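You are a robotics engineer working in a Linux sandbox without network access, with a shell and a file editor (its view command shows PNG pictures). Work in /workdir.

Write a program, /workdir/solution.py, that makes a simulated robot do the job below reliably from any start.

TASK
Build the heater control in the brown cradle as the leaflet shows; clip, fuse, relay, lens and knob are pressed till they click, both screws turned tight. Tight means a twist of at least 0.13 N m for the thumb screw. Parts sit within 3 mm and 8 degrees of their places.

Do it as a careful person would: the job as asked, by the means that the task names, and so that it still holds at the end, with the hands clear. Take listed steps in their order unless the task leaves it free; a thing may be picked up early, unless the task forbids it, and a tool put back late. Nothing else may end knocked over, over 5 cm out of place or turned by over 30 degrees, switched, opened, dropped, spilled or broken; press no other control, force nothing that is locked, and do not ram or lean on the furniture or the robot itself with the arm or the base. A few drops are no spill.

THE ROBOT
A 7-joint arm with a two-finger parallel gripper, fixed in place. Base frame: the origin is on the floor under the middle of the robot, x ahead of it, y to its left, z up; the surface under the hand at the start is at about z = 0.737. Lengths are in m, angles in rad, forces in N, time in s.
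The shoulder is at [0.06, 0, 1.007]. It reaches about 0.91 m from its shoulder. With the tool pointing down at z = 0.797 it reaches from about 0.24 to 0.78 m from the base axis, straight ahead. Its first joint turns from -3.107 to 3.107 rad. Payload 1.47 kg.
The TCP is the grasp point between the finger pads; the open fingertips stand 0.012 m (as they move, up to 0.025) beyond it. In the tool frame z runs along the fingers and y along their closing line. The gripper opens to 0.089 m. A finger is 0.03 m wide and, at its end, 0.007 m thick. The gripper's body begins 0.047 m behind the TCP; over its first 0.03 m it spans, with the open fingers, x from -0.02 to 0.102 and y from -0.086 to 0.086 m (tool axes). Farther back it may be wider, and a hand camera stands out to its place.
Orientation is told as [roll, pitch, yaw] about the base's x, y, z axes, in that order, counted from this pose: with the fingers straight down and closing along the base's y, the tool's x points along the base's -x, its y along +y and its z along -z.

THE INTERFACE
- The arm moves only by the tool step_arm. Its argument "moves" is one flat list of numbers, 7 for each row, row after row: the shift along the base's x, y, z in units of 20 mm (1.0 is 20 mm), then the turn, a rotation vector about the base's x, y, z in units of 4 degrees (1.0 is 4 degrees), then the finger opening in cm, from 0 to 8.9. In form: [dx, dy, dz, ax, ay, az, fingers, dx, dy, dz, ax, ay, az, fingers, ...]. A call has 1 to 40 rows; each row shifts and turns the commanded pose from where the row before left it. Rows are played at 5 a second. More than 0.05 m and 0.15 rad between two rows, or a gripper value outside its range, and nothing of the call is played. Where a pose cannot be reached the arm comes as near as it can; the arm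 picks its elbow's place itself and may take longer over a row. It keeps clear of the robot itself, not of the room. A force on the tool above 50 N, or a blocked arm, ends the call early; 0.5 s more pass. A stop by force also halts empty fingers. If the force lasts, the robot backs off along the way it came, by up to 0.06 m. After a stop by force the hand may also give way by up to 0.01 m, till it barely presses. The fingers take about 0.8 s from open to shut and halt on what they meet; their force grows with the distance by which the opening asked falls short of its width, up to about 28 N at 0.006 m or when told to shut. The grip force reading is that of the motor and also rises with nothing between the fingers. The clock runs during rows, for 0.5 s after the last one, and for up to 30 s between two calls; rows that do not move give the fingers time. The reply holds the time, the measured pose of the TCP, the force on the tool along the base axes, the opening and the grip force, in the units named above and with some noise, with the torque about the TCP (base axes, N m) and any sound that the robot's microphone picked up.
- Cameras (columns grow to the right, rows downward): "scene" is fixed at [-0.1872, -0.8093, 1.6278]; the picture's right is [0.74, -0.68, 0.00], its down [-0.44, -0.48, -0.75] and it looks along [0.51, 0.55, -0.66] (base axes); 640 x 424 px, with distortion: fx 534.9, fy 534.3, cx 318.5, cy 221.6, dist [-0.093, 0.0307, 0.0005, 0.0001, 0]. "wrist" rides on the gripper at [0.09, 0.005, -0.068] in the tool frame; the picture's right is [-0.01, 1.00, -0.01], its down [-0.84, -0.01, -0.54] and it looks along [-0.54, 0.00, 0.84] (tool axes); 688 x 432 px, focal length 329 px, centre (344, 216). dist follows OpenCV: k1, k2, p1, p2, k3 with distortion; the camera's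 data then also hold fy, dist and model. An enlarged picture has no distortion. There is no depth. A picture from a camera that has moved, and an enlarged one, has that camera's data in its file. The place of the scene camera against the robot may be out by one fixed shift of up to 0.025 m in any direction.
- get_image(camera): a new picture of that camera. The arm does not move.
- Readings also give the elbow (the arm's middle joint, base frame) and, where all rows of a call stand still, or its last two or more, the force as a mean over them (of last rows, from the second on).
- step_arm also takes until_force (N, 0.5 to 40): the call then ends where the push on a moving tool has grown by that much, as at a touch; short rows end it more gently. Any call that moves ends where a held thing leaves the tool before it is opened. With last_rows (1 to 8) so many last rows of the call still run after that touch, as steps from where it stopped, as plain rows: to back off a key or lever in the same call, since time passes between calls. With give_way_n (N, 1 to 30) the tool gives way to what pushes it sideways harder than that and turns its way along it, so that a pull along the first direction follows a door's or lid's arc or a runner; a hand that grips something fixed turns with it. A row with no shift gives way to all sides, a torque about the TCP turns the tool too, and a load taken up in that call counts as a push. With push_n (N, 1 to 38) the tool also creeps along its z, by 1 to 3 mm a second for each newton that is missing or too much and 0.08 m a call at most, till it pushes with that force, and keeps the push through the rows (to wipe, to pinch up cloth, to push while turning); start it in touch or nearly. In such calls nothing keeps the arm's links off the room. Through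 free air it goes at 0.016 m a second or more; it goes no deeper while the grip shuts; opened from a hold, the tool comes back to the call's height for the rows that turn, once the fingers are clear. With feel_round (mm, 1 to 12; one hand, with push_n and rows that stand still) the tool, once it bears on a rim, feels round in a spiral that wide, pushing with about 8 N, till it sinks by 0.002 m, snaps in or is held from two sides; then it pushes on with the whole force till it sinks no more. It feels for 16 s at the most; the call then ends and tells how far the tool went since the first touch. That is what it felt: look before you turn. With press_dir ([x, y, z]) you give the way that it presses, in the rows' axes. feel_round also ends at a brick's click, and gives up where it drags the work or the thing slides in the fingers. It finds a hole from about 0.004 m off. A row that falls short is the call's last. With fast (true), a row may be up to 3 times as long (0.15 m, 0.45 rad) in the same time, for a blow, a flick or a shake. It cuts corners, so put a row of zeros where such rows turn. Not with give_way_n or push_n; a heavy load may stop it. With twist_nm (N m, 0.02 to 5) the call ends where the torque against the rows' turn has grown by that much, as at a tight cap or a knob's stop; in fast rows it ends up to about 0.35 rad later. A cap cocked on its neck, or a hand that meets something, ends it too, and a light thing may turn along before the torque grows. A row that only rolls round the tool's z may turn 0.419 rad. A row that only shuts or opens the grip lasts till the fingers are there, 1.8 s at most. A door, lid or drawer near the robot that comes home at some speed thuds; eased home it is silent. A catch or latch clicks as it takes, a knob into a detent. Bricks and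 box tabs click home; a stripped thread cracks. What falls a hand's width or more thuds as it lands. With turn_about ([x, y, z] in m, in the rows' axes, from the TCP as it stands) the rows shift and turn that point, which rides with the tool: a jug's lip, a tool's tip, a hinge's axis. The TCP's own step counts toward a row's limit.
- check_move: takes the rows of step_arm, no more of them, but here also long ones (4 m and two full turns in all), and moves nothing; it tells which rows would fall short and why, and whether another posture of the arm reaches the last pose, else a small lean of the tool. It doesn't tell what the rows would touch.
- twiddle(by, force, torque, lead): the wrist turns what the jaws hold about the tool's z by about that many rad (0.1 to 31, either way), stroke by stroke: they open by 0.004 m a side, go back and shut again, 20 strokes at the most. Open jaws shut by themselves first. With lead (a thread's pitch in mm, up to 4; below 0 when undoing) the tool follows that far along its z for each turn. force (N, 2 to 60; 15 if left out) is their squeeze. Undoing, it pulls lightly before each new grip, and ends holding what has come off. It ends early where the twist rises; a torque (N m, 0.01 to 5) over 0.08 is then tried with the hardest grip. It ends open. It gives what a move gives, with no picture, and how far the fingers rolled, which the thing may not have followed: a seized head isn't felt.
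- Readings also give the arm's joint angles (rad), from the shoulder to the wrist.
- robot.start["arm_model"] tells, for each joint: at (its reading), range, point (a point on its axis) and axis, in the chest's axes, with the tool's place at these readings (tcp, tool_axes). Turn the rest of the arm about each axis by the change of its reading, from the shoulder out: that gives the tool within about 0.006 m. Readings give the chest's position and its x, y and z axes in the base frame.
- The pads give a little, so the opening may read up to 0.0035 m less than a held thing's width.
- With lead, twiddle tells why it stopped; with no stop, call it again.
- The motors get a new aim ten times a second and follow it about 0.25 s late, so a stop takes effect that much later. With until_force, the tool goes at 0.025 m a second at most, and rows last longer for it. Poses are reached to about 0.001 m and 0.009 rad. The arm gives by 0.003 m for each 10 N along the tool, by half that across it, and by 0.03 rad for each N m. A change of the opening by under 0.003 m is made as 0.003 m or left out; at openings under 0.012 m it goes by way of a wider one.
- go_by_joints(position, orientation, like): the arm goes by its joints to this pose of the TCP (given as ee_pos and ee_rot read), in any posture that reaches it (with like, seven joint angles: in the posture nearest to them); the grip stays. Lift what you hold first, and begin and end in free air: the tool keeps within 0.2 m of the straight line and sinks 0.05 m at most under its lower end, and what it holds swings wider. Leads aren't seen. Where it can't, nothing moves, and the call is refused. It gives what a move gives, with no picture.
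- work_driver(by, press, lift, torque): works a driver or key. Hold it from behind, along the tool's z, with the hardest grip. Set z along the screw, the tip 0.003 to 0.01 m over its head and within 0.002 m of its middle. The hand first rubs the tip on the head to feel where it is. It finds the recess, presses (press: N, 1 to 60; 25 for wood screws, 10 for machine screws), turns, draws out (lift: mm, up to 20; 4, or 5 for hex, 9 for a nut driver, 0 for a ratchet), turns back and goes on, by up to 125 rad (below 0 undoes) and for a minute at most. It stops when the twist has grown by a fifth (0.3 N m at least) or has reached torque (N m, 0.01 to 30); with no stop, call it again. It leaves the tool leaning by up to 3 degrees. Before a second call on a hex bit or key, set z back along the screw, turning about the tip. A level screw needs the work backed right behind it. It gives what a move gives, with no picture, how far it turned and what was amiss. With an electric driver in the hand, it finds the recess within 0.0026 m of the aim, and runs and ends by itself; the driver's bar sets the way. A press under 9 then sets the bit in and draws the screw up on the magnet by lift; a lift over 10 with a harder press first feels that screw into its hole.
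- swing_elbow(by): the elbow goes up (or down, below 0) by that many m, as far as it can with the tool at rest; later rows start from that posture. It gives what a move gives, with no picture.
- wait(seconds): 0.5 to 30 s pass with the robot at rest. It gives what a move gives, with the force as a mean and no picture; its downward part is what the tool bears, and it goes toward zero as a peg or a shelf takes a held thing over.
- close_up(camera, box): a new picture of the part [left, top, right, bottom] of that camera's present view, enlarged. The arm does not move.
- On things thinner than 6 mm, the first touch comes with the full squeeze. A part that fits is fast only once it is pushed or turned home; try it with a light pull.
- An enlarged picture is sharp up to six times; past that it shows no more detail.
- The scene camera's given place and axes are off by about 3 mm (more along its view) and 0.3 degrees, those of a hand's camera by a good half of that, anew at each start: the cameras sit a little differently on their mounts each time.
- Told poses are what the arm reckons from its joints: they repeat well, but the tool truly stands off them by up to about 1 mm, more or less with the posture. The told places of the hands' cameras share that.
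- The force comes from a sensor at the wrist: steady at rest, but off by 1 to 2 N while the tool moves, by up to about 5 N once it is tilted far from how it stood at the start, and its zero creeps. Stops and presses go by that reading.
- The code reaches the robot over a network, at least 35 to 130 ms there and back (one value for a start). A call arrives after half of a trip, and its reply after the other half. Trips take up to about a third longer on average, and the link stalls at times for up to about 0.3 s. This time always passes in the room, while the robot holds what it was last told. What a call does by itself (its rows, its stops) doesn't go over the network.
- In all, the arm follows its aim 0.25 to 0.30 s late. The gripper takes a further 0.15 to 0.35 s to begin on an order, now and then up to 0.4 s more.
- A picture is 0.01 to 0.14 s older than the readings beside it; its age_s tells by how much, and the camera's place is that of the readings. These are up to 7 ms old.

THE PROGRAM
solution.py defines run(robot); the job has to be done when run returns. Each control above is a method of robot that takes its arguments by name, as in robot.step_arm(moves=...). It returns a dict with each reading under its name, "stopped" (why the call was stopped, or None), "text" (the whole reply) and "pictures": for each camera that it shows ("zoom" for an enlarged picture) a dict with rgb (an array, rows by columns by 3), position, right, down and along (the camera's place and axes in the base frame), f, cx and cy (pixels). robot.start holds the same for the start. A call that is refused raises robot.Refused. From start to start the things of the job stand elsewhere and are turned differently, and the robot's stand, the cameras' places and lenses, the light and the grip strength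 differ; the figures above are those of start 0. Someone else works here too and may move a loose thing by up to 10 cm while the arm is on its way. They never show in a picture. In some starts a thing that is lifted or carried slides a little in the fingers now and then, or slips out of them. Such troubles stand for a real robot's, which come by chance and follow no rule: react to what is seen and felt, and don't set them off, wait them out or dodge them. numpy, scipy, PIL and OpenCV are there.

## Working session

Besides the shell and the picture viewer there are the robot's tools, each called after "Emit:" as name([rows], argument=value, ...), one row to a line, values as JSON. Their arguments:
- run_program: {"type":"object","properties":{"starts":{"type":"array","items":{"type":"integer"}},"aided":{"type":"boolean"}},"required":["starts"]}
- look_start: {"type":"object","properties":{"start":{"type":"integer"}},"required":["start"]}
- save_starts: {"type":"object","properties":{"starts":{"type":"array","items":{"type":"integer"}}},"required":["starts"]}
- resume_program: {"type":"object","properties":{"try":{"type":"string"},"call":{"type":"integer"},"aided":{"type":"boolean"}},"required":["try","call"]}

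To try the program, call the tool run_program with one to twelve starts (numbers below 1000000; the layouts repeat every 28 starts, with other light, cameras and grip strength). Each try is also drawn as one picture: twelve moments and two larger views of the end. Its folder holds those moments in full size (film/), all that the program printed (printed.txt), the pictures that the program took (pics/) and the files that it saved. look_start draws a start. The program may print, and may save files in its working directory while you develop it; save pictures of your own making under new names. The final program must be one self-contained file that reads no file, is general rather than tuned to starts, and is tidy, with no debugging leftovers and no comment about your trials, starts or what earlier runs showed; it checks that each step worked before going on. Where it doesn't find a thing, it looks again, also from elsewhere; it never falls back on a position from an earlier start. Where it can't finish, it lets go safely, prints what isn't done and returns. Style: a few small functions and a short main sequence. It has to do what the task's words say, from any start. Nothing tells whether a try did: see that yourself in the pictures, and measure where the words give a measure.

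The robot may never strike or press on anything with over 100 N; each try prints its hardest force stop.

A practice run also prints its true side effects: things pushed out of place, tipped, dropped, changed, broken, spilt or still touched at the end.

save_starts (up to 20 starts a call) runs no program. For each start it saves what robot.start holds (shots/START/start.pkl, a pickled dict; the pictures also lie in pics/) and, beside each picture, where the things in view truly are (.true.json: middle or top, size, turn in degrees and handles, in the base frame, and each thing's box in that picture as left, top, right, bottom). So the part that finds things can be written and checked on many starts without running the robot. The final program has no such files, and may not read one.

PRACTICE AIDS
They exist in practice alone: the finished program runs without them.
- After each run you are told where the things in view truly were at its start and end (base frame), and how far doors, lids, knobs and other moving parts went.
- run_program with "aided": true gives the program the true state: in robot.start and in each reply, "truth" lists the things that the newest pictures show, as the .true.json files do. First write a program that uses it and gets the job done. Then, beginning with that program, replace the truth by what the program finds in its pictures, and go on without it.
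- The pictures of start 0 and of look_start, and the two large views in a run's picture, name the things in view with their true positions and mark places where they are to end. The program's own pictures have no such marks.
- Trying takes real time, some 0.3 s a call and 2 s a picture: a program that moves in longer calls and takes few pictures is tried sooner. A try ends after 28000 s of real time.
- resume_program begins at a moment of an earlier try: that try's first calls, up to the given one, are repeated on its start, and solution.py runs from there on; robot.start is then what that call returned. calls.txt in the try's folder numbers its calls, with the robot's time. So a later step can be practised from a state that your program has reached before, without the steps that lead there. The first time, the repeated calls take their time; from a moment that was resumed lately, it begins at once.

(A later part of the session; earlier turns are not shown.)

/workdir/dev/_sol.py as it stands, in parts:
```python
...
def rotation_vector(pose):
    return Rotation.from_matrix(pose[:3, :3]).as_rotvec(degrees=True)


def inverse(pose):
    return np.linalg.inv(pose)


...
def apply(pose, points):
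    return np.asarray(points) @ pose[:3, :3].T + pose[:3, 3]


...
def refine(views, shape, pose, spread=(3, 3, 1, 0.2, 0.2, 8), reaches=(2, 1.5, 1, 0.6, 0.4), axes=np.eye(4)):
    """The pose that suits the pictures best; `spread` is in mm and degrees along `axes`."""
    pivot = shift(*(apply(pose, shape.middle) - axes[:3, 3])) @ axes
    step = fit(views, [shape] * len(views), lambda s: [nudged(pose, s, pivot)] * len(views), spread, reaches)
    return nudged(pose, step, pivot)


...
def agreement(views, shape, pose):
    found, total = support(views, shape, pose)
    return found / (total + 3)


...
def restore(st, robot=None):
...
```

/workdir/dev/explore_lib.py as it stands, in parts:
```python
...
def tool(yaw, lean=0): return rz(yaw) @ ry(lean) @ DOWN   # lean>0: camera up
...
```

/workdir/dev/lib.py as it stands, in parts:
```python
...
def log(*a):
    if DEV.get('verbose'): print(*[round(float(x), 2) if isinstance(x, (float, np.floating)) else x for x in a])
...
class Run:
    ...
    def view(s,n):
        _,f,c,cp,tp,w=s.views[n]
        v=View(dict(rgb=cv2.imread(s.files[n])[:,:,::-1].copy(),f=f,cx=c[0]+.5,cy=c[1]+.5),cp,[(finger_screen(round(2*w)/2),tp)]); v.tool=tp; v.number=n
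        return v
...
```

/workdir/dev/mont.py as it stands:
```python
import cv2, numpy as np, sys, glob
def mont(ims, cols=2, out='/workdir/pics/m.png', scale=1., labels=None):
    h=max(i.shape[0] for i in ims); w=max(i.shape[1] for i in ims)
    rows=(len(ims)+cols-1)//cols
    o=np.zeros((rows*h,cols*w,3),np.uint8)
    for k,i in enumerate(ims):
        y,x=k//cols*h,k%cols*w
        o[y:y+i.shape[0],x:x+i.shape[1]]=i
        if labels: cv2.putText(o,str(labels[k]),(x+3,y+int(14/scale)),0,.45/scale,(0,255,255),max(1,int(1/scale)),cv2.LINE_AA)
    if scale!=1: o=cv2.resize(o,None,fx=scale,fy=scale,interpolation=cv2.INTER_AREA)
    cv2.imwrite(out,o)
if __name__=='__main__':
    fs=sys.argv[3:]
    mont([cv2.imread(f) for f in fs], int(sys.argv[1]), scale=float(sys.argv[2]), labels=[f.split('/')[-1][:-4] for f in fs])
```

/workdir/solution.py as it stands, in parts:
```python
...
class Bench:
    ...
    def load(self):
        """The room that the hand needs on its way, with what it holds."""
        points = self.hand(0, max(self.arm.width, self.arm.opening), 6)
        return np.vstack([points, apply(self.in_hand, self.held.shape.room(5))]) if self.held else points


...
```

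```bash
cd /workdir/dev; echo ----; cat hook.py x.py build.sh ed.py lg tx sv.py; sed -n 1,12p src/g_search.py
```

```text
----


# ---- development hook
import pickle, time, os, sys, traceback
np.set_printoptions(precision=2, suppress=True, linewidth=220)
DEV = dict(calls=0, t=0.0, views={}, cpu=time.process_time(), real=time.time())
def log(*a):
    with open('log.txt', 'a') as f:
        print(f"[{DEV['calls']} t{DEV['t']:.0f} c{time.process_time()-DEV['cpu']:.0f} r{time.time()-DEV['real']:.0f}]",
              *[round(float(x), 2) if isinstance(x, (float, np.floating)) else x for x in a], file=f)
_call = Arm.call
def _devcall(self, name, **k):
    r = _call(self, name, **k)
    DEV['calls'] += 1; DEV['t'] = r.get('time', DEV['t'])
    if 'heard' in r['text']: log('   HEARD', r['text'].split('heard')[1].split('\n')[0])
    if 'truth' in r: DEV['truth'] = r['truth']
    with open('text.txt', 'a') as f:
        print(f"=== {DEV['calls']} {name}", {a: b for a, b in k.items() if a != 'moves'}, len(k.get('moves', ())) // 7, '\n', r['text'], file=f)
    return r
Arm.call = _devcall
_view = Arm.view
def _devview(self, *a, **k):
    v = _view(self, *a, **k); v.number = DEV['calls']
    with open('views.pkl', 'ab') as f: pickle.dump((DEV['calls'], v.focal, v.centre, v.pose, self.pose, self.width), f)
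    return v
Arm.view = _devview
def save(bench, tag=''):
    a = bench.arm
    st = dict(call=DEV['calls'], tag=tag, frame=bench.frame, scale=bench.scale, aim=a.aim, opening=a.opening, correction=a.correction,
              shoulder=a.shoulder, lens=(a.lens.focal, a.lens.centre, a.lens.size, a.lens.pose), width=a.width, pose=a.pose, joints=a.joints,
              things=[dict({k: v for k, v in t.__dict__.items() if k != 'shape'}, size=t.shape.high[0], held=t is bench.held) for t in bench.things], in_hand=bench.in_hand, goal=DEV.get('goal'), last_seen=bench.last_seen,
              grip=bench.grip and dict(bench.grip.__dict__, start=bench.grip.start.__dict__, goal=bench.grip.goal.__dict__))
    with open('states.pkl', 'ab') as f: pickle.dump(st, f)
    log('SAVE', tag)
def load_all(path):
    out = []
    with open(path, 'rb') as f:
        while f.peek(1): out.append(pickle.load(f))
    return out
def restore(st, robot=None):
    a = Arm.__new__(Arm); a.robot, a.clicked = robot, False
    a.aim, a.opening, a.correction, a.shoulder, a.width, a.pose, a.joints = (st[k] for k in ('aim', 'opening', 'correction', 'shoulder', 'width', 'pose', 'joints'))
    f, c, size, p = st['lens']
    a.lens = View(dict(rgb=np.zeros((size[1], size[0], 3), np.uint8), f=f, cx=c[0] + .5, cy=c[1] + .5), p)
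    if robot: a.note(robot.start)
    b = Bench(a, st['frame'], st['scale']); b.in_hand = st['in_hand']
    DEV['goal'] = st.get('goal'); b.last_seen = st.get('last_seen', {})
    if st.get('grip'): g = st['grip']; b.grip = Grip(**dict(g, start=Station(**g['start']), goal=Station(**g['goal'])))
    for d in st['things'][1:]:
        d = dict(d); size, held = d.pop('size'), d.pop('held')
        t = Thing(shape=Shape(LEAFLET, size / 200) if d['name'] == 'leaflet' else b.shapes[d['name']], **{k: v for k, v in d.items() if k in Thing.__dataclass_fields__})
        b.things.append(t)
        if held: b.held = t
    return b
def show(tag, thing, g):
    if g is None: return log(tag, thing.name, 'NONE')
    d = lambda s: f"f/l {np.array(facing_and_lean(s.pose @ inverse(g.in_hand))).round()} lift {s.lift:.1f} gap {s.opening - g.width:.0f} tw {s.twist:.0f}"
    log(tag, thing.name, f'merit {g.merit:.2f} w {g.width:.1f} mid', apply(g.in_hand, thing.shape.middle).round(1), '|', d(g.start), '|', d(g.goal))
RESUME = None
def begin(robot):
    if robot.start['time'] > 1:
        run_dir, call = RESUME
        bench = restore([s for s in load_all(f'/workdir/runs/{run_dir}/states.pkl') if s['call'] == call][-1], robot)
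        DEV['calls'] = call; save(bench, 'resumed')
        return bench
    bench = meet_bench(Arm(robot)); save(bench, 'met')
    survey(bench, lambda: len(bench.things) == len(STEPS) + 3)
    log('FOUND', len(bench.things) - 3, 'of', len(STEPS), [t.name for t in bench.loose() if not upright(t)])
    return bench
LAST = 99; PATIENCE = 1
def run(robot):
    try:
        bench = begin(robot)
        for seat in STEPS[sum(t.fixed for t in bench.things) - 3:LAST]:
            save(bench, f'before {seat.name}')
            fit_part(bench, seat)
        save(bench, 'end'); print('ALL DONE')
    except Exception:
        log(traceback.format_exc()); print(traceback.format_exc().splitlines()[-1])
PATIENCE=3
#!/bin/bash
# build.sh [extra files...] : development build;  build.sh final : the finished program
cd /workdir
if [ "$1" = final ]; then cat dev/src/*.py | grep -v '#DEV' > solution.py; else cat dev/src/*.py dev/hook.py "$@" > solution.py; fi
python3 -c "import ast;ast.parse(open('solution.py').read())" && wc -l solution.py
def sub(f, *pairs):
    p=f'/workdir/dev/src/{f}.py' if '/' not in f else f; s=open(p).read()
    for a,b in zip(pairs[::2],pairs[1::2]):
        assert s.count(a)==1, (f,s.count(a),a)
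        s=s.replace(a,b)
    open(p,'w').write(s)
def redef(f, name, new):
    """replace a top-level def (or delete with new='')"""
    import re
    p=f'/workdir/dev/src/{f}.py'; s=open(p).read()
    m=re.search(r'^def '+name+r'\(.*?(?=\n\n\n|\Z)', s, re.S|re.M); assert m,name
    end=m.end(); tail=s[end:]
    if new: s=s[:m.start()]+new.strip('\n')+(tail or '\n')
    else: s=s[:m.start()]+tail[3:] if tail else s[:m.start()].rstrip('\n')+'\n'
    open(p,'w').write(s)
#!/bin/bash
# lg RUN [from-call] [exclude-regex]
awk -v f=${2:-0} '{n=substr($1,2)+0; if ($1 ~ /^\[/ && n>=f) print}' /workdir/runs/$1/log.txt | grep -Ev "${3:-SAVE|identify}" | sed -E 's/^\[([0-9]+) t[0-9]+ c[0-9]+ r[0-9]+\]/\1/; s/ +/ /g; s/\[ /[/g; s/ \]/]/g; s/([ \[-])0\./\1./g' | cut -c1-200
#!/bin/bash
awk -v a=$2 -v b=$3 '/^=== /{n=$2; if(n>=a&&n<=b) printf "\n"} n>=a&&n<=b && !/chest|joints allow|^elbow|wrist_torque/ {printf "%s ", $0}' /workdir/runs/$1/text.txt | sed -E 's/ee_//g; s/joint angles/q/; s/ft_force/F/; s/grip_width/w/; s/finger_force/ff/; s/, / /g; s/step_arm//; s/; the commanded pose now.*//' | cut -c1-${4:-330}; echo
"""sv.py RUN call[:name,name] ... : montage of the program's pictures with the known things drawn"""
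from lib import *
r=Run(sys.argv[1]); ims=[]
for a in sys.argv[2:]:
    n,_,names=a.partition(':'); n=int(n); v=r.view(n); b=r.bench(n)
    im=draw(v,[(t.shape,t.pose) for t in b.things if t.name in names.split(',')])
    cv2.putText(im,str(n),(5,20),0,.6,(0,255,255),2); ims.append(im)
while len(ims)%2 and len(ims)>1: ims.append(0*ims[0])
h,w=ims[0].shape[:2]; ims=[cv2.resize(i,(w,h)) for i in ims]
cv2.imwrite('/workdir/pics/m.png',ims[0] if len(ims)==1 else np.vstack([np.hstack(ims[i:i+2]) for i in range(0,len(ims),2)]))


# ---------------------------------------------------------------- finding the loose parts

def ground_heights(bench, view, without=()):
    """For each pixel, how high over the bench a loose part would lie there; -1 where that is not to be seen."""
    area = apply(inverse(view.pose) @ bench.frame, grid(*(np.linspace(*span, 15) for span in bench.AREA), 0))
    heights = filled([view.pixels(area[area[..., 2] > 40])], view.size) - np.float32(1)
    for thing in sorted(set(bench.things) - set(without), key=lambda thing: thing.middle[2]):
        mask = view.silhouette(thing.shape, thing.pose)
        if mask.any():
            fringe = 6 if thing.name == "leaflet" else 1
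```

```bash
cd /workdir/dev; cat lib.py; ls ../runs | tail -30; ./lg 027_start0 | cut -c1-170 | tail -90
```

```text
import glob, sys, pickle, time
sys.path.insert(0,'/workdir/dev')
SRC=''.join(open(f).read() for f in sorted(glob.glob('/workdir/dev/src/*.py')))
open('/workdir/dev/_sol.py','w').write(SRC+open('/workdir/dev/hook.py').read()+'''
def log(*a):
    if DEV.get('verbose'): print(*[round(float(x), 2) if isinstance(x, (float, np.floating)) else x for x in a])
def save(*a): pass
''')
from _sol import *
import _sol
from mont import mont
np.set_printoptions(precision=2, suppress=True, linewidth=200)
def campose(pic):
    T=np.eye(4); R=np.c_[pic['right'],pic['down'],pic['along']]; u,_,v=np.linalg.svd(R); T[:3,:3]=u@v; T[:3,3]=np.array(pic['position'])*1000; return T
def draw(view, items, gain=1., crop=None, size=None):
    im=np.clip(view.rgb[:,:,::-1]*gain,0,255).astype(np.uint8).copy(); allp=[]
    cs=[view.contour(s,T)[1] for s,T in items]
    o=np.zeros(2); k=1
    if crop and len(cs) and len(cs[0]):
        lo,hi=cs[0].min(0),cs[0].max(0); h=(hi-lo).max()/2*crop; o=(lo+hi)/2-h; k=size/(2*h)
        im=cv2.warpAffine(im,np.array([[k,0,-k*o[0]],[0,k,-k*o[1]]]),(size,size),flags=cv2.INTER_CUBIC)
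    for px,col in zip(cs,itertools.cycle([(255,0,255),(0,255,255),(255,255,0),(0,0,255)])):
        for p in (px-o)*k: cv2.circle(im,tuple(np.int32(np.round(p*16))),12,col,-1,cv2.LINE_AA,4)
    return im

class Run:
    def __init__(s,name):
        s.dir=sorted(glob.glob(f'/workdir/runs/{name}'))[-1]
        s.views={v[0]:v for v in load_all(s.dir+'/views.pkl')}
        try: s.states=load_all(s.dir+'/states.pkl')
        except FileNotFoundError: s.states=[]
        files=[f for f in sorted(glob.glob(s.dir+'/pics/*.png'),key=lambda f:int(f.split('/')[-1].split('_')[0])) if '/000_' not in f]
        s.files=dict(zip(sorted(s.views),files[-len(s.views):] if len(files)>=len(s.views) else files))
    def view(s,n):
        _,f,c,cp,tp,w=s.views[n]
        v=View(dict(rgb=cv2.imread(s.files[n])[:,:,::-1].copy(),f=f,cx=c[0]+.5,cy=c[1]+.5),cp,[(finger_screen(round(2*w)/2),tp)]); v.tool=tp; v.number=n
        return v
    def bench(s,call=1e9):
        return restore([st for st in s.states if st['call']<=call][-1])
009_start4
011_start2
012_start2
013_start1
013_start10
013_start12
013_start3
013_start4
013_start8
014_start1
014_start12
014_start3
014_start4
014_start6
014_start7
015_start0
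016_start0
017_start0
018_start0
018_start10
019_start0
020_start0
021_start0
022_start0
023_start0
024_start0
025_start0
026_start0
027_start0
027_start10
237 take clip 237 [.67 .88] foot .0 [. -. 1.]
240 shut 13.4 13.46 [.45 .03 .19] [.13 -.23 .01] [. -.6 .1]
243 hold clip 243 .84 [-.41 .24 .] [.03 .04 -.03] 13.4
244 host chassis 244 .85 [.93 .18 .06] [.1 .11 -.03]
244 host cut-out 244 .87 [.96 .24 .06] [.09 .11 .51]
245 settle [.16 .32 .] [.2 -.28 .33]
246 down 0 False [.21 .22 1.26] [-2.1 -.2 4.9]
250 settle [.29 .12 .33] [-.11 -.29 -.06]
251 touch [.49 -.18 2.43]
257 HEARD : snap
257 press True [-.11 .02 .53] [-7.8 1.3 23.6] [-1.52 -.05 -10.01]
259 seat clip 259 .94 [-.31 -.75 .4] [.37 -.24 -.19]
261 grip capacitor merit .77 w 8.1 mid [3. . 25.8] | f/l [-98. .] lift .0 gap 8 tw -57 | f/l [-94. .] lift 4.8 gap 8 tw -102
263 take capacitor 263 [.91 .76] foot -.0 [. -. 1.]
266 shut 8.0 8.1 [-.56 -.22 -.38] [.08 .15 -.29] [-.1 -.6 .2]
269 hold capacitor 269 .62 [.97 -.85 .] [.01 .01 .06] 8.0
270 host chassis 270 .85 [1.17 .16 .01] [-.03 .11 -.04]
271 settle [.4 .11 .12] [.1 .05 -.31]
272 settle [.6 .11 -.18] [.1 .05 -.31]
273 settle [.3 -.09 .02] [.1 .05 .09]
274 down 0 True [-.07 .35 6.38] [-.1 -.4 .5]
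276 down 1 True [-.18 .54 6.28] [-.2 -.3 .4]
278 down 2 True [1. 1.13 6.98] [.1 -.6 .3]
280 down 3 True [-.97 .46 6.08] [-.3 -.5 .6]
282 down 4 True [.3 -.56 6.88] [.1 -.7 .1]
284 down 5 True [.81 2.28 7.18] [.1 -.6 .5]
286 down 6 True [-1.13 -.08 1.78] [-.2 -.3 .7]
290 settle [.24 1. .4] [. . -.16]
291 settle [-.16 -.1 .3] [. . -.16]
292 touch [.14 -.2 1.]
293 press False [.34 -.2 .9] [-1.3 -.3 4.2] [.36 -.19 -.07]
295 seat capacitor 295 .77 [-.15 .25 -.14] [.52 -.5 .21]
301 marks relay 299 [1. . .]: .8 [-1. -. -.]: .0 [. 1. .]: 1.1 [-. -1. -.]: 1.1 [. . 1.]: 15.4 [-. -. -1.]: 1.3
301 grip relay NONE
301 aside relay merit .86 w 24.3 mid [. -. 20.7] | f/l [-191. -.] lift .0 gap 8 tw 12 | f/l [-240. -.] lift .0 gap 8 tw 68
303 take relay 303 [.94 .74] foot -.01 [1. . .]
306 shut 24.3 24.29 [-.08 -.07 -.1] [.02 .15 -.06] [. -.5 .2]
309 hold relay 309 .9 [-1.1 .6 -.01] [.01 .01 .01] 24.3
310 settle [.14 -.06 -.59] [.12 -.13 -.2]
311 down 0 True [-.07 .6 .08] [.2 -.4 .4]
315 grip relay merit .67 w 24.3 mid [-4.1 -. 21.5] | f/l [-60. -10.] lift .0 gap 8 tw -93 | f/l [-90. 61.] lift .4 gap 8 tw -145
317 take relay 317 [.93 .73] foot -.0 [1. . -.]
320 shut 24.3 24.29 [.28 -. .35] [.04 -.03 -.2] [-.1 -.4 .5]
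324 hold relay 324 .87 [-1.25 .48 .] [. .05 .03] 24.3
325 settle [-.12 -.03 -.36] [.15 .11 .18]
326 down 0 True [-.11 -.19 .22] [.1 -.2 1.]
330 grip relay merit .33 w 24.3 mid [3. -. 33.3] | f/l [-90. .] lift .0 gap 8 tw -78 | f/l [-94. -.] lift 9.6 gap 8 tw -103
332 take relay 332 [.95 .84] foot -.01 [-. -. 1.]
335 shut 24.0 24.29 [-.23 .42 -.26] [.04 .31 -.33] [. -.5 .3]
338 hold relay 338 .73 [-.38 .2 .01] [.01 -.07 .] 24.0
339 host chassis 339 .65 [-.83 .83 .18] [.02 .01 .04]
340 settle [.57 -.49 .09] [-.37 .12 -.07]
341 settle [.07 -.19 .29] [.32 .06 -.07]
342 down 0 True [.78 .7 3.85] [-.2 -.6 .8]
344 down 1 True [-.06 -.26 1.15] [. -.8 1.5]
348 settle [.38 .1 -.32] [-.17 .17 -.07]
349 touch [1.08 -.4 2.08]
356 HEARD : snap
356 press True [.88 -.4 .78] [-7. 2.1 26.] [-1.12 -.08 -12.01]
358 seat relay 358 .91 [.92 -.73 -.05] [-.02 -1.14 .12]
365 marks fuse 362 [1. . .]: .8 [-1. -. -.]: .0 [. 1. .]: 1.4 [-. -1. -.]: 1.3 [. . 1.]: 30.8 [-. -. -1.]: 1.5
365 grip fuse merit .25 w 32.4 mid [-6.2 . 24.1] | f/l [-134. -10.] lift 6.8 gap 8 tw -23 | f/l [90. 67.] lift .0 gap 8 tw 152
367 take fuse 367 [.95 .54] foot -.0 [1. -. .]
370 shut 32.3 32.38 [.64 -.35 -.16] [-.19 .09 .1] [.8 -1.5 2.]
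373 hold fuse 373 .89 [-.55 .7 .01] [-. .12 .07] 32.3
374 settle [.12 -.12 .02] [-.16 .13 -.21]
375 down 0 True [-.26 .49 1.12] [-.6 -1. .4]
379 grip fuse merit .54 w 10.1 mid [-.1 . 24.2] | f/l [-180. -5.] lift .0 gap 8 tw 11 | f/l [-184. -5.] lift 2.1 gap 3 tw -5
381 take fuse 381 [.92 .84] foot .0 [-. . 1.]
384 shut 9.9 10.12 [-.05 .28 -.49] [-.12 -.19 .1] [.2 -.4 .5]
387 hold fuse 387 .7 [1.05 -.1 .] [-.01 -.01 .06] 9.9
388 host chassis 388 .87 [-.39 -.42 .24] [.08 .11 -.14]
389 settle [.33 -.45 .43] [-.07 -.26 .02]
390 settle [.23 -.45 .53] [-.07 -.26 .02]
391 settle [-.37 .25 .03] [-.01 .14 .02]
392 settle [-.27 .15 -.07] [-.01 .14 .02]
393 down 0 True [.14 .32 4.08] [.6 -.4 1.3]
395 down 1 True [-.36 .36 3.88] [.3 -.8 1.4]
397 down 2 True [.87 .73 3.89] [.1 . 1.2]
399 down 3 True [-.42 1.32 6.59] [.4 -1.8 1.4]
401 down 4 True [.09 -.45 7.69] [.4 -.4 .7]
403 down 5 True [.22 1.76 3.99] [.1 -.3 1.1]
405 down 6 True [-.33 -.02 6.48] [1.1 -1.3 1.4]
407 down 7 True [1.01 -.06 3.88] [1.1 -.4 1.3]
409 down 8 True [-.65 1.7 6.59] [.1 -.9 1.1]
411 down 9 True [-1.21 -1.77 7.69] [.6 -.7 .8]
413 down 10 True [1.44 .93 4.08] [.5 -.2 1.]
415 down 11 True [-1.04 1.17 7.18] [.6 -1.6 1.6]
415 TROUBLE the fuse does not go in
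415 Traceback (most recent call last):
```

```bash
cd /workdir/dev; python3 sv.py 027_start0 381 387 388 269; tail -25 ../runs/027_start0/printed.txt | cut -c1-200; ls ../runs/027_start0
```

```text
<run_path>.Trouble: the fuse does not go in
calls.txt
film
film.png
log.txt
pics
printed.txt
solution.py
states.pkl
text.txt
views.pkl
```

View /workdir/pics/m.png

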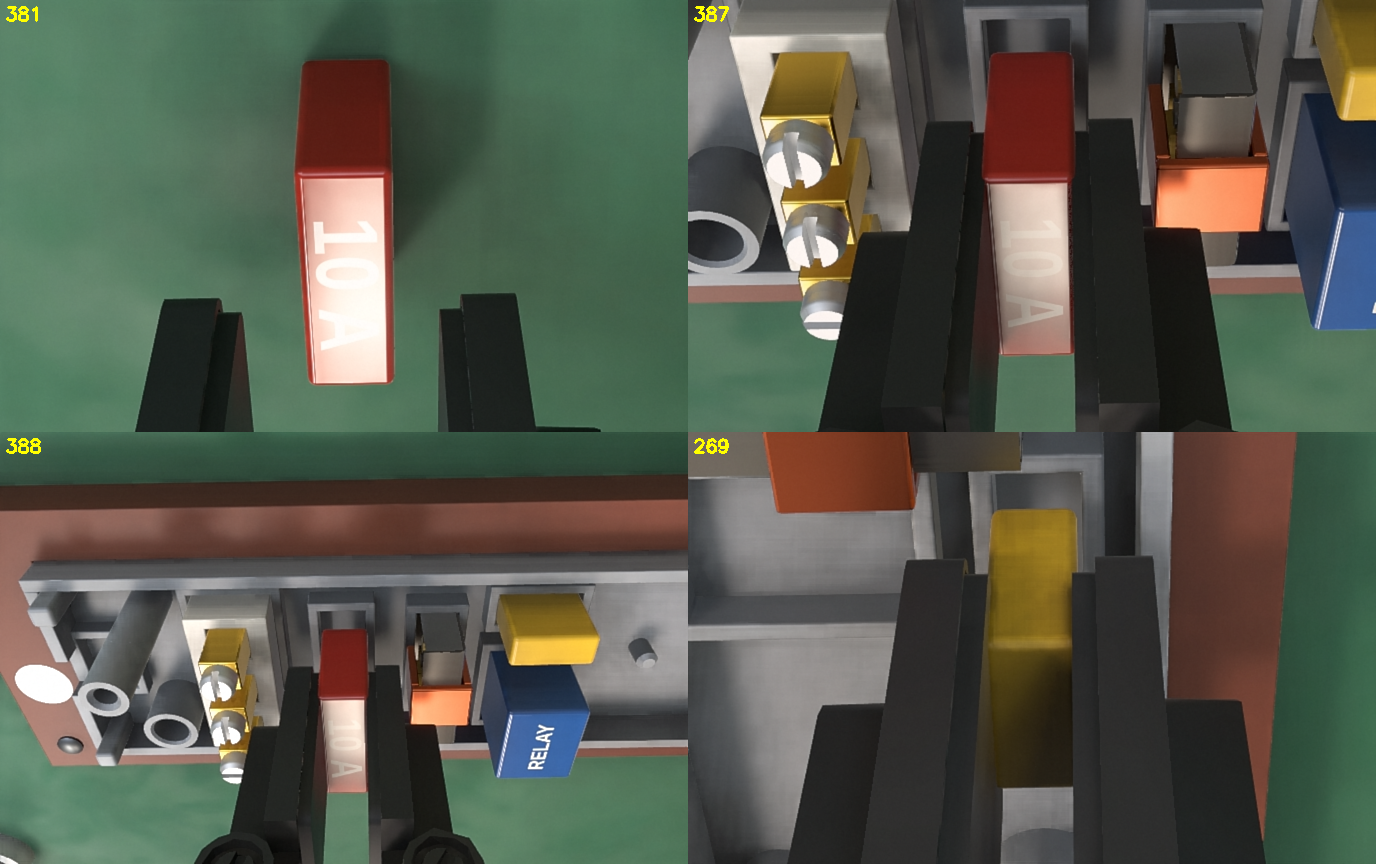

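```bash
cd /workdir/dev; cat > t2.py <<'E'
from lib import *
import re
for run in sys.argv[1:]:
    r=Run(run)
    for l in open(r.dir+'/log.txt'):
        m=re.search(r' hold (\S+) (\d+)',l)
        if not m: continue
        n=int(m[2]); sts=[s for s in r.states if s['call']>=n and s['call']<=n+6 and s['tag'].startswith('touch')]
        if not sts: continue
        b=restore(sts[0]); v=r.view(n); t=b.held; p0=v.tool@b.in_hand
        out=[f'{m[1]:10s}{n} a {agreement([v],t.shape,p0):.2f}']
        for spread in [(2,.5,2,.15,.2,.3),(2,.5,2,.15,4,.3),(2,1,2,2,4,2)]:
            p=refine([v],t.shape,p0,spread,(2,1.5,1,.6,.4,.3,.3),axes=v.tool)
            out.append(f'| {agreement([v],t.shape,p):.2f} {(v.tool[:3,:3].T@(apply(p,t.shape.middle)-apply(p0,t.shape.middle))).round(1)} {rotation_vector(inverse(v.tool)@p@inverse(b.in_hand)).round(1)}')
        print(re.sub(' +',' ',' '.join(out)))
E
python3 t2.py 027_start0 027_start10; ./lg 027_start0 | grep -E "down|hold" | head -14
```

```text
chassis 85 a 0.85 | 0.84 [ 0. 0. -0.] [ 0. -0. -0.] | 0.84 [ 0. 0. -0.] [ 0. -0. -0.] | 0.85 [ 0. 0. -0.] [ 0.1 -0. -0. ]
block 102 a 0.83 | 0.86 [-0.6 -0.1 0.7] [ 0. -0.1 -0. ] | 0.86 [-0.7 -0.1 0.7] [ 0. -0.6 -0. ] | 0.86 [-0.6 -0.1 0.7] [ 0.2 -0.6 0.1]
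terminal 121 a 0.78 | 0.78 [ 0.2 -0. -0.2] [-0. 0. -0.] | 0.77 [ 0.1 -0. -0.1] [-0. 0.2 -0. ] | 0.79 [ 0.1 0. -0.2] [-0.2 0.1 -0.6]
terminal 139 a 0.79 | 0.80 [-0.1 -0. 0.1] [ 0. -0. -0.] | 0.80 [-0.1 -0. 0.1] [ 0. 0. -0.] | 0.79 [-0.2 -0. 0.2] [0.4 0.1 0.2]
terminal 189 a 0.78 | 0.79 [-0.4 -0. 0.5] [ 0. -0. -0.] | 0.79 [-0.3 -0. 0.4] [ 0. -0.1 -0. ] | 0.79 [-0.4 -0. 0.5] [ 0.3 -0.2 0.1]
cut-out 212 a 0.76 | 0.69 [-1.6 -0.1 1.3] [ 0. -0. -0.] | 0.62 [-2.3 -0.2 2.1] [ 0. -1. -0.1] | 0.72 [-2.1 -0.3 1.9] [ 0.6 -0.9 -0.2]
clip 243 a 0.84 | 0.89 [-0.6 -0. 0.6] [ 0. 0. -0.] | 0.90 [-0.7 -0. 0.7] [ 0. 2.2 -0. ] | 0.92 [-1. 0. 0.9] [0.6 2.1 0.1]
capacitor 269 a 0.62 | 0.75 [-1.3 -0. 1.9] [ 0. -0. 0.] | 0.76 [-1.5 -0. 2. ] [0. 2.1 0. ] | 0.76 [-1.5 0.2 2. ] [0.1 2.2 1.6]
relay 338 a 0.73 | 0.81 [-0.5 0.2 0.6] [0. 0. 0.] | 0.91 [-1.1 -0. 1.2] [0. 1.8 0. ] | 0.92 [-1. -0.1 1.1] [0.7 1.7 0.6]
fuse 387 a 0.70 | 0.79 [-1.8 -0.3 2.6] [0. 0. 0.2] | 0.80 [-1.4 -0.1 2.2] [-0. 2.2 0.1] | 0.81 [-1.3 -0.4 2.1] [-0.5 2.2 1.6]
chassis 84 a 0.86 | 0.86 [ 0. -0. -0.1] [-0.1 0. 0. ] | 0.86 [ 0. -0. -0.1] [-0.1 0. 0. ] | 0.86 [ 0. -0. -0.1] [-0.1 0. 0. ]
block 102 a 0.85 | 0.86 [-0.2 -0.1 0.3] [ 0. -0.1 -0. ] | 0.85 [-0.3 -0.1 0.3] [ 0. -0.6 -0. ] | 0.85 [-0.3 -0.1 0.3] [ 0. -0.6 0. ]
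terminal 118 a 0.67 | 0.66 [ 0.2 0. -0.2] [-0. 0. 0.] | 0.66 [ 0.1 -0. -0.1] [-0. 0.1 0. ] | 0.74 [ 0. 0.1 -0. ] [-0.9 0.2 0.1]
terminal 137 a 0.82 | 0.83 [-0.4 -0. 0.4] [0. 0. 0.] | 0.84 [-0.5 -0. 0.6] [0. 0.3 0. ] | 0.84 [-0.6 -0.1 0.6] [0.1 0.3 0.3]
terminal 156 a 0.71 | 0.70 [ 0.3 0. -0.4] [0. 0. 0.] | 0.77 [-0.3 -0.4 0.2] [0. 0.9 0.1] | 0.77 [-0.2 -0.1 0.2] [ 0.8 0.6 -0.3]
85 hold chassis 85 .85 [-.66 .14 -.03] [.17 -.07 .13] 58.9
89 down 0 False [.06 .45 .66] [. .3 2.2]
102 hold block 102 .83 [.58 -.51 .02] [. -.15 -.14] 42.2
108 down 0 False [-.42 .27 .54] [-2.5 -.2 5.1]
121 hold terminal 121 .78 [-1.71 .14 -.01] [-. .02 -.02] 8.0
124 down 0 True [.55 .39 5.11] [.1 -.9 -.2]
126 down 1 False [.14 .63 .01] [-1.2 -.5 2.6]
139 hold terminal 139 .79 [-1.19 -.07 -.] [.03 -. -.02] 8.0
144 down 0 False [-.25 .96 -.38] [.6 -.6 2.3]
157 hold terminal 157 .82 [-.62 -.36 .] [. .01 -.02] 21.1
162 down 0 False [.57 .25 -.01] [-.2 -.5 2.]
175 hold terminal 175 .8 [-.34 .45 .] [.01 .05 -.05] 8.0
177 down 0 True [-.05 -.3 .32] [-.4 -1.9 .2]
189 hold terminal 189 .78 [.49 .5 .] [.02 -.02 .01] 8.0
```

```bash
cd /workdir/dev; ./lg 026_start0 0 identify | tail -22; tail -3 ../runs/026_start0/calls.txt; head -3 ../runs/026_start0/calls.txt; ./lg 027_start10 160 identify | tail; ./tx 027_start10 176 182 260
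```

```text
547 SAVE resumed
551 868.7 s close_up
552 870.8 s twiddle
553 870.9 s close_up
1 0.1 s get_image
2 1.7 s step_arm
3 4.5 s step_arm
161 SAVE touch terminal
162 down 0 False [-.35 .01 -.59] [-.7 . 3.]
165 seat terminal 165 .87 [.14 .55 -.04] [.02 .81 .22]
165 SAVE before cut-out
171 marks cut-out 169 [1. . .]: 29.3 [-1. -. -.]: 1.0 [. 1. .]: 13.4 [-. -1. -.]: 2.0 [. . 1.]: 5.8 [-. -. -1.]: .0
171 grip cut-out merit .46 w 30.2 mid [. -. 21.3] | f/l [-248. .] lift .0 gap 8 tw 106 | f/l [-87. -.] lift .9 gap 3 tw -94
173 take cut-out 173 [.76 .66] foot .01 [-. -. 1.]
176 shut 29.9 30.22 [-.38 -.35 -.68] [-.05 .21 -.15] [. .2 .4]
178 TROUBLE the arm stopped on its way (stopped in row 17: the held thing left the tool; the commanded pose is now the measured one)
178 Traceback (most recent call last):

=== 176  {} 2   time: 269.6 pos: [0.5688 0.4062 0.7642] rot: [-0.002 0.0 1.958] F: [0.0 0.2 0.4] mean force: [-0.04 0.16 0.38] w: 0.0299 ff: 28.0 q: [0.822 0.871 -0.208 1.367 0.199 0.923 1.751] 
=== 177  {} 4   time: 271.0 pos: [0.5692 0.4064 0.7879] rot: [-0.002 0.0 1.958] F: [0.1 0.3 -0.2] w: 0.0299 ff: 27.7 q: [0.824 0.833 -0.213 1.36 0.19 0.967 1.754] 
=== 178  {} 26   time: 274.9 pos: [0.4967 0.1393 0.79] rot: [0.0 0.002 -2.482] F: [-0.3 0.4 0.0] w: 0.0 ff: 22.2 q: [0.265 0.26 0.044 2.286 -0.019 0.595 -0.339] stopped in row 17: the held thing left the tool; the commanded pose is now the measured one 
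```

```bash
cd /workdir/dev; ./tx 026_start0 548 556 400; ./lg 025_start0 0 identify | tail -32; sed -n '/^def begin/,$p' ../runs/026_start0/solution.py | tail -22
```

```text
=== 548 twiddle {'by': 12.5 'lead': 1.0 'torque': 0.17 'force': 15} 0   time: 866.4 pos: [0.4893 -0.027 0.8149] rot: [0.005 0.002 -0.942] F: [0.2 -0.4 0.3] mean force: [0.26 -0.47 0.26] w: 0.0 ff: 22.7 q: [-0.719 0.154 0.649 2.382 -0.148 0.637 -2.155] fingers rolled: 0.0 strokes: 0 stopped: the jaws are shut and hold nothing 
=== 549 close_up {'camera': 'wrist' 'box': [232.71902052119998 214.44597207873662 433.7716140791052 340.68829826625847]} 0   3.42 times; it has an f cx and cy of its own 
=== 550 twiddle {'by': 12.5 'lead': 1.0 'torque': 0.17 'force': 15} 0   time: 868.6 pos: [0.4893 -0.027 0.8149] rot: [0.005 0.002 -0.942] F: [0.3 -0.4 0.2] mean force: [0.25 -0.47 0.27] w: 0.0 ff: 23.0 q: [-0.719 0.154 0.649 2.382 -0.148 0.637 -2.155] fingers rolled: 0.0 strokes: 0 stopped: the jaws are shut and hold nothing 
=== 551 close_up {'camera': 'wrist' 'box': [232.71902052119998 214.44597207873662 433.7716140791052 340.68829826625847]} 0   3.42 times; it has an f cx and cy of its own 
=== 552 twiddle {'by': 12.5 'lead': 1.0 'torque': 0.17 'force': 15} 0   time: 870.8 pos: [0.4893 -0.027 0.8149] rot: [0.005 0.002 -0.942] F: [0.2 -0.5 0.2] mean force: [0.24 -0.46 0.27] w: 0.0 ff: 22.9 q: [-0.719 0.154 0.649 2.382 -0.148 0.637 -2.155] fingers rolled: 0.0 strokes: 0 stopped: the jaws are shut and hold nothing 
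=== 553 close_up {'camera': 'wrist' 'box': [232.71902052119998 214.44597207873662 433.7716140791052 340.68829826625847]} 0   3.42 times; it has an f cx and cy of its own 

500 grip screw NONE
500 aside screw merit .91 w 18.2 mid [7.8 . 18.1] | f/l [-263. -.] lift .0 gap 8 tw 53 | f/l [-270. -.] lift .0 gap 8 tw 63
502 take screw 502 [.9 .72] foot .0 [1. . .]
505 shut 17.9 18.17 [-.2 .29 .3] [.06 .2 -.16] [.3 -.4 .4]
508 hold screw 508 .76 [-.82 .03 -.] [-. .01 -.08] 17.9
509 settle [.28 -.79 .21] [-.12 -.02 .03]
510 settle [-1.02 .01 -.59] [-.12 -.02 .03]
511 settle [1.18 .01 .61] [-.12 -.02 .03]
512 settle [-.12 .31 .01] [.17 -.02 -.03]
513 down 0 False [-.1 .27 -.36] [. -.2 2.]
515 SAVE during screw
517 grip screw merit .31 w 18.2 mid [-7.9 -. 26.2] | f/l [-91. -20.] lift 5.3 gap 8 tw -82 | f/l [-134. 70.] lift .0 gap 8 tw -142
519 take screw 519 [.88 .68] foot .0 [1. . .]
522 shut 17.6 18.17 [.39 -.22 -.21] [.07 -.04 -.27] [.1 -.8 .1]
526 hold screw 526 .74 [-.37 .02 -.] [-. .02 -.02] 17.6
527 host rack 527 .8 [-.1 -.18 -.35] [-.01 -. .04]
528 settle [-.17 -.34 -.33] [-.04 -. .09]
529 down 0 False [.58 -.08 -1.79] [-.4 .7 .4]
531 SAVE during screw
533 grip screw merit .92 w 18.2 mid [-. . 28.5] | f/l [-94. .] lift .0 gap 8 tw -138 | f/l [-54. .] lift .0 gap 8 tw -130
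535 take screw 535 [.86 .78] foot 7.72 [. -. 1.]
538 shut 17.9 18.17 [-.15 .56 .13] [.02 -. .18] [.1 -.3 .5]
541 hold screw 541 .53 [.38 .34 .] [.01 -.02 -.] 17.9
542 host cover 542 .71 [-.01 -.03 1.64] [-.04 -.01 -.04]
543 settle [-.48 -.76 -.36] [-.03 .07 .27]
544 settle [.32 .34 -.36] [-.03 .07 -.24]
545 settle [.22 .34 -.06] [-.03 .07 -.24]
546 settle [.32 .34 -.16] [-.03 .07 -.24]
546 SAVE touch screw
547 down 0 True [-.06 .27 3.04] [-.2 -.4 1.]
547 SAVE screw in
547 Traceback (most recent call last):
        DEV['calls'] = call; save(bench, 'resumed')
        return bench
    bench = meet_bench(Arm(robot)); save(bench, 'met')
    survey(bench, lambda: len(bench.things) == len(STEPS) + 3)
    log('FOUND', len(bench.things) - 3, 'of', len(STEPS), [t.name for t in bench.loose() if not upright(t)])
    return bench
LAST = 99; PATIENCE = 1
def run(robot):
    try:
        bench = begin(robot)
        for seat in STEPS[sum(t.fixed for t in bench.things) - 3:LAST]:
            save(bench, f'before {seat.name}')
            fit_part(bench, seat)
        save(bench, 'end'); print('ALL DONE')
    except Exception:
        log(traceback.format_exc()); print(traceback.format_exc().splitlines()[-1])
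RESUME=('025_start0',547)
def run(robot):
    b=begin(robot); a=b.arm
    for i in range(3):
        r=a.call('twiddle',by=12.5,lead=1.0,torque=0.17,force=15)
        a.view(apply(a.pose,25*Z),25)
```

```bash
cd /workdir/dev; tail -32 ../runs/012_start2/solution.py | cut -c1-220; cat > t3.py <<'E'
import json,glob,numpy as np
for s in range(14):
    th={}
    for f in glob.glob(f'/workdir/shots/{s}/pics/*.true.json'):
        d=json.load(open(f)); d=d['things'] if isinstance(d,dict) and 'things' in d else d
        for t in (d if isinstance(d,list) else [dict(v,name=k) for k,v in d.items()]): th[t['name']]=t
    if s==0: print(list(th)); print([t for n,t in th.items() if 'cover' in n])
    out=[]
    for n,t in th.items():
        p=t.get('middle') or t.get('top')
        if p is None: continue
        r=1000*np.hypot(p[0]-.06,p[1])
        if r>735 or 'chassis' in n or 'cover' in n: out.append(f'{n[-14:]} {r:.0f}')
    print(s,out)
E
python3 t3.py
```

```text
    def shift(s, d, n=1, **k): return s.call('step_arm', moves=[*[float(v)/.02/n for v in d], 0, 0, 0, s.grip]*n, **k)
    def fingers(s, cm, n=1): s.grip = cm; return s.shift([0, 0, 0], n)
    def zoom(s, P, radius):
        v = s.camR.T @ (s.R.T @ (np.array(P)-s.p) - s.camp); u = v[:2]/v[2]*s.f + [344, 216]
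        h = np.clip(radius/v[2]*s.f, 36, 216); w = h*688/432
        u = np.clip(u, [w, h], [688-w, 432-h])
        return s.call('close_up', camera='wrist', box=[float(x) for x in (u[0]-w, u[1]-h, u[0]+w, u[1]+h)])
    def view(s, P, yaw, lean, slant, dist):
        """camera sees P along a ray slant from the vertical"""
        d = rz(yaw) @ np.array([np.sin(slant), 0, -np.cos(slant)])
        s.go(np.array(P) - dist*d - tool(yaw, lean) @ s.camp, yaw, lean); s.shift([0, 0, 0])
    def save(s): pickle.dump(s.log, open('log.pkl', 'wb'))
def run(robot):
    a = Arm(robot); D=np.radians
    def cover():
        r=a.call('get_image',camera='scene'); t=[t for t in r['truth'] if 'cover' in t['name']][0]; print('cover',t['centre'],t['yaw']); return t
    cov=cover(); C=np.array(cov['centre']); yaw=D(cov['yaw']-90); d=rz(yaw)[:,0]
    a.go([.35,.3,1.0],D(200)); a.fingers(8)
    R=tool(yaw,D(25)); p=C+[0,0,.014]-R@[-.015,0,.015]
    a.go(p+[0,0,.1],yaw,D(25)); a.go(p+[0,0,.01],yaw,D(25)); a.shift([0,0,-.02],10,until_force=2); print(a.shift([0,0,-.003],2)['ft_force'])
    for i in range(3): print(a.shift(d*.01,4)['ft_force']); cover()
    for i in range(1): print(a.shift(-d*.03,10)['ft_force'])
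    a.shift([0,0,.08],4); C=np.array(cover()['centre'])
    R=tool(yaw,D(42)); p=C-d*.052+[0,0,-.004]-R@[-.015,0,.015]
    a.go(p+[0,0,.08],yaw,D(42)); a.go(p,yaw,D(42),until_force=4); print(a.err,a.q)
    for i in range(3): print(a.shift(d*.03,8)['ft_force']); cover()
    a.shift([0,0,.1],4); a.fingers(0)
    for lean in (0,15,30,45,60,-30):
        a.go([.72,.32,.88],D(160),D(lean)); R=tool(D(160),D(lean))
        if lean<0: R=tool(D(110),D(lean)); a.go([.7,.32,.88],D(110),D(lean)); a.go(np.array([.70,.32,.765])-R[:,2]*.0243,D(110),D(lean))
        else: a.go(np.array([.70,.32,.765])-R[:,2]*.0243,D(160),D(lean))
        r=a.shift([0,0,-.04],20,until_force=2); print(lean,a.p[2],(a.p+a.R[:,2]*.0244)[2].round(4),a.q,r['elbow']); a.shift([0,0,.08],4)
['grey chassis', 'ceramic terminal block', 'brass terminal', 'bimetal cut-out', 'yellow capacitor', 'cord grommet', 'neon lamp', 'white cam spindle', 'green reset plunger', 'cream cover', 'copper saddle clip', 'red fuse carrier', 'blue relay']
[{'name': 'cream cover', 'centre': [0.6, -0.2, 0.751], 'size': [0.192, 0.059, 0.027], 'yaw': 90.0, 'tilt': 0, 'foot_top_z': [0.737, 0.764], 'box': [354, 205, 428, 261]}]
0 []
1 []
2 []
3 []
4 []
5 []
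6 []
7 []
8 []
9 []
10 []
11 []
12 []
13 []
```

```bash
cd /workdir/dev; sed -i "s/t.get('middle') or t.get('top')/t.get('centre')/; /if s==0/d; s/{r:.0f}')/{r:.0f}'+(f' y{(t[\"yaw\"]-np.degrees(np.arctan2(p[1],p[0]-.06))+90)%180-90:.0f}' if r>700 else ''))/" t3.py; python3 t3.py
```

```text
0 ['grey chassis 576', 'cream cover 576']
1 ['grey chassis 789 y-1', 'cream cover 568']
2 ['grey chassis 699', 'cream cover 801 y89']
3 ['grey chassis 820 y4', 'cream cover 787 y19']
4 ['grey chassis 746 y11', 'cream cover 677']
5 ['grey chassis 738 y44', 'cream cover 750 y15']
6 ['grey chassis 701 y-29', 'cream cover 775 y-78', 'blue relay 759 y-43']
7 ['grey chassis 673', 'cream cover 746 y-63']
8 ['grey chassis 714 y-24', 'cream cover 548']
9 ['grey chassis 546', 'cream cover 404']
10 ['grey chassis 466', 'cream cover 593']
11 ['grey chassis 552', 'cream cover 640']
12 ['grey chassis 704 y-89', 'neon lamp 763 y-1', 'cream cover 803 y2']
13 ['grey chassis 781 y22', 'cream cover 672']
```

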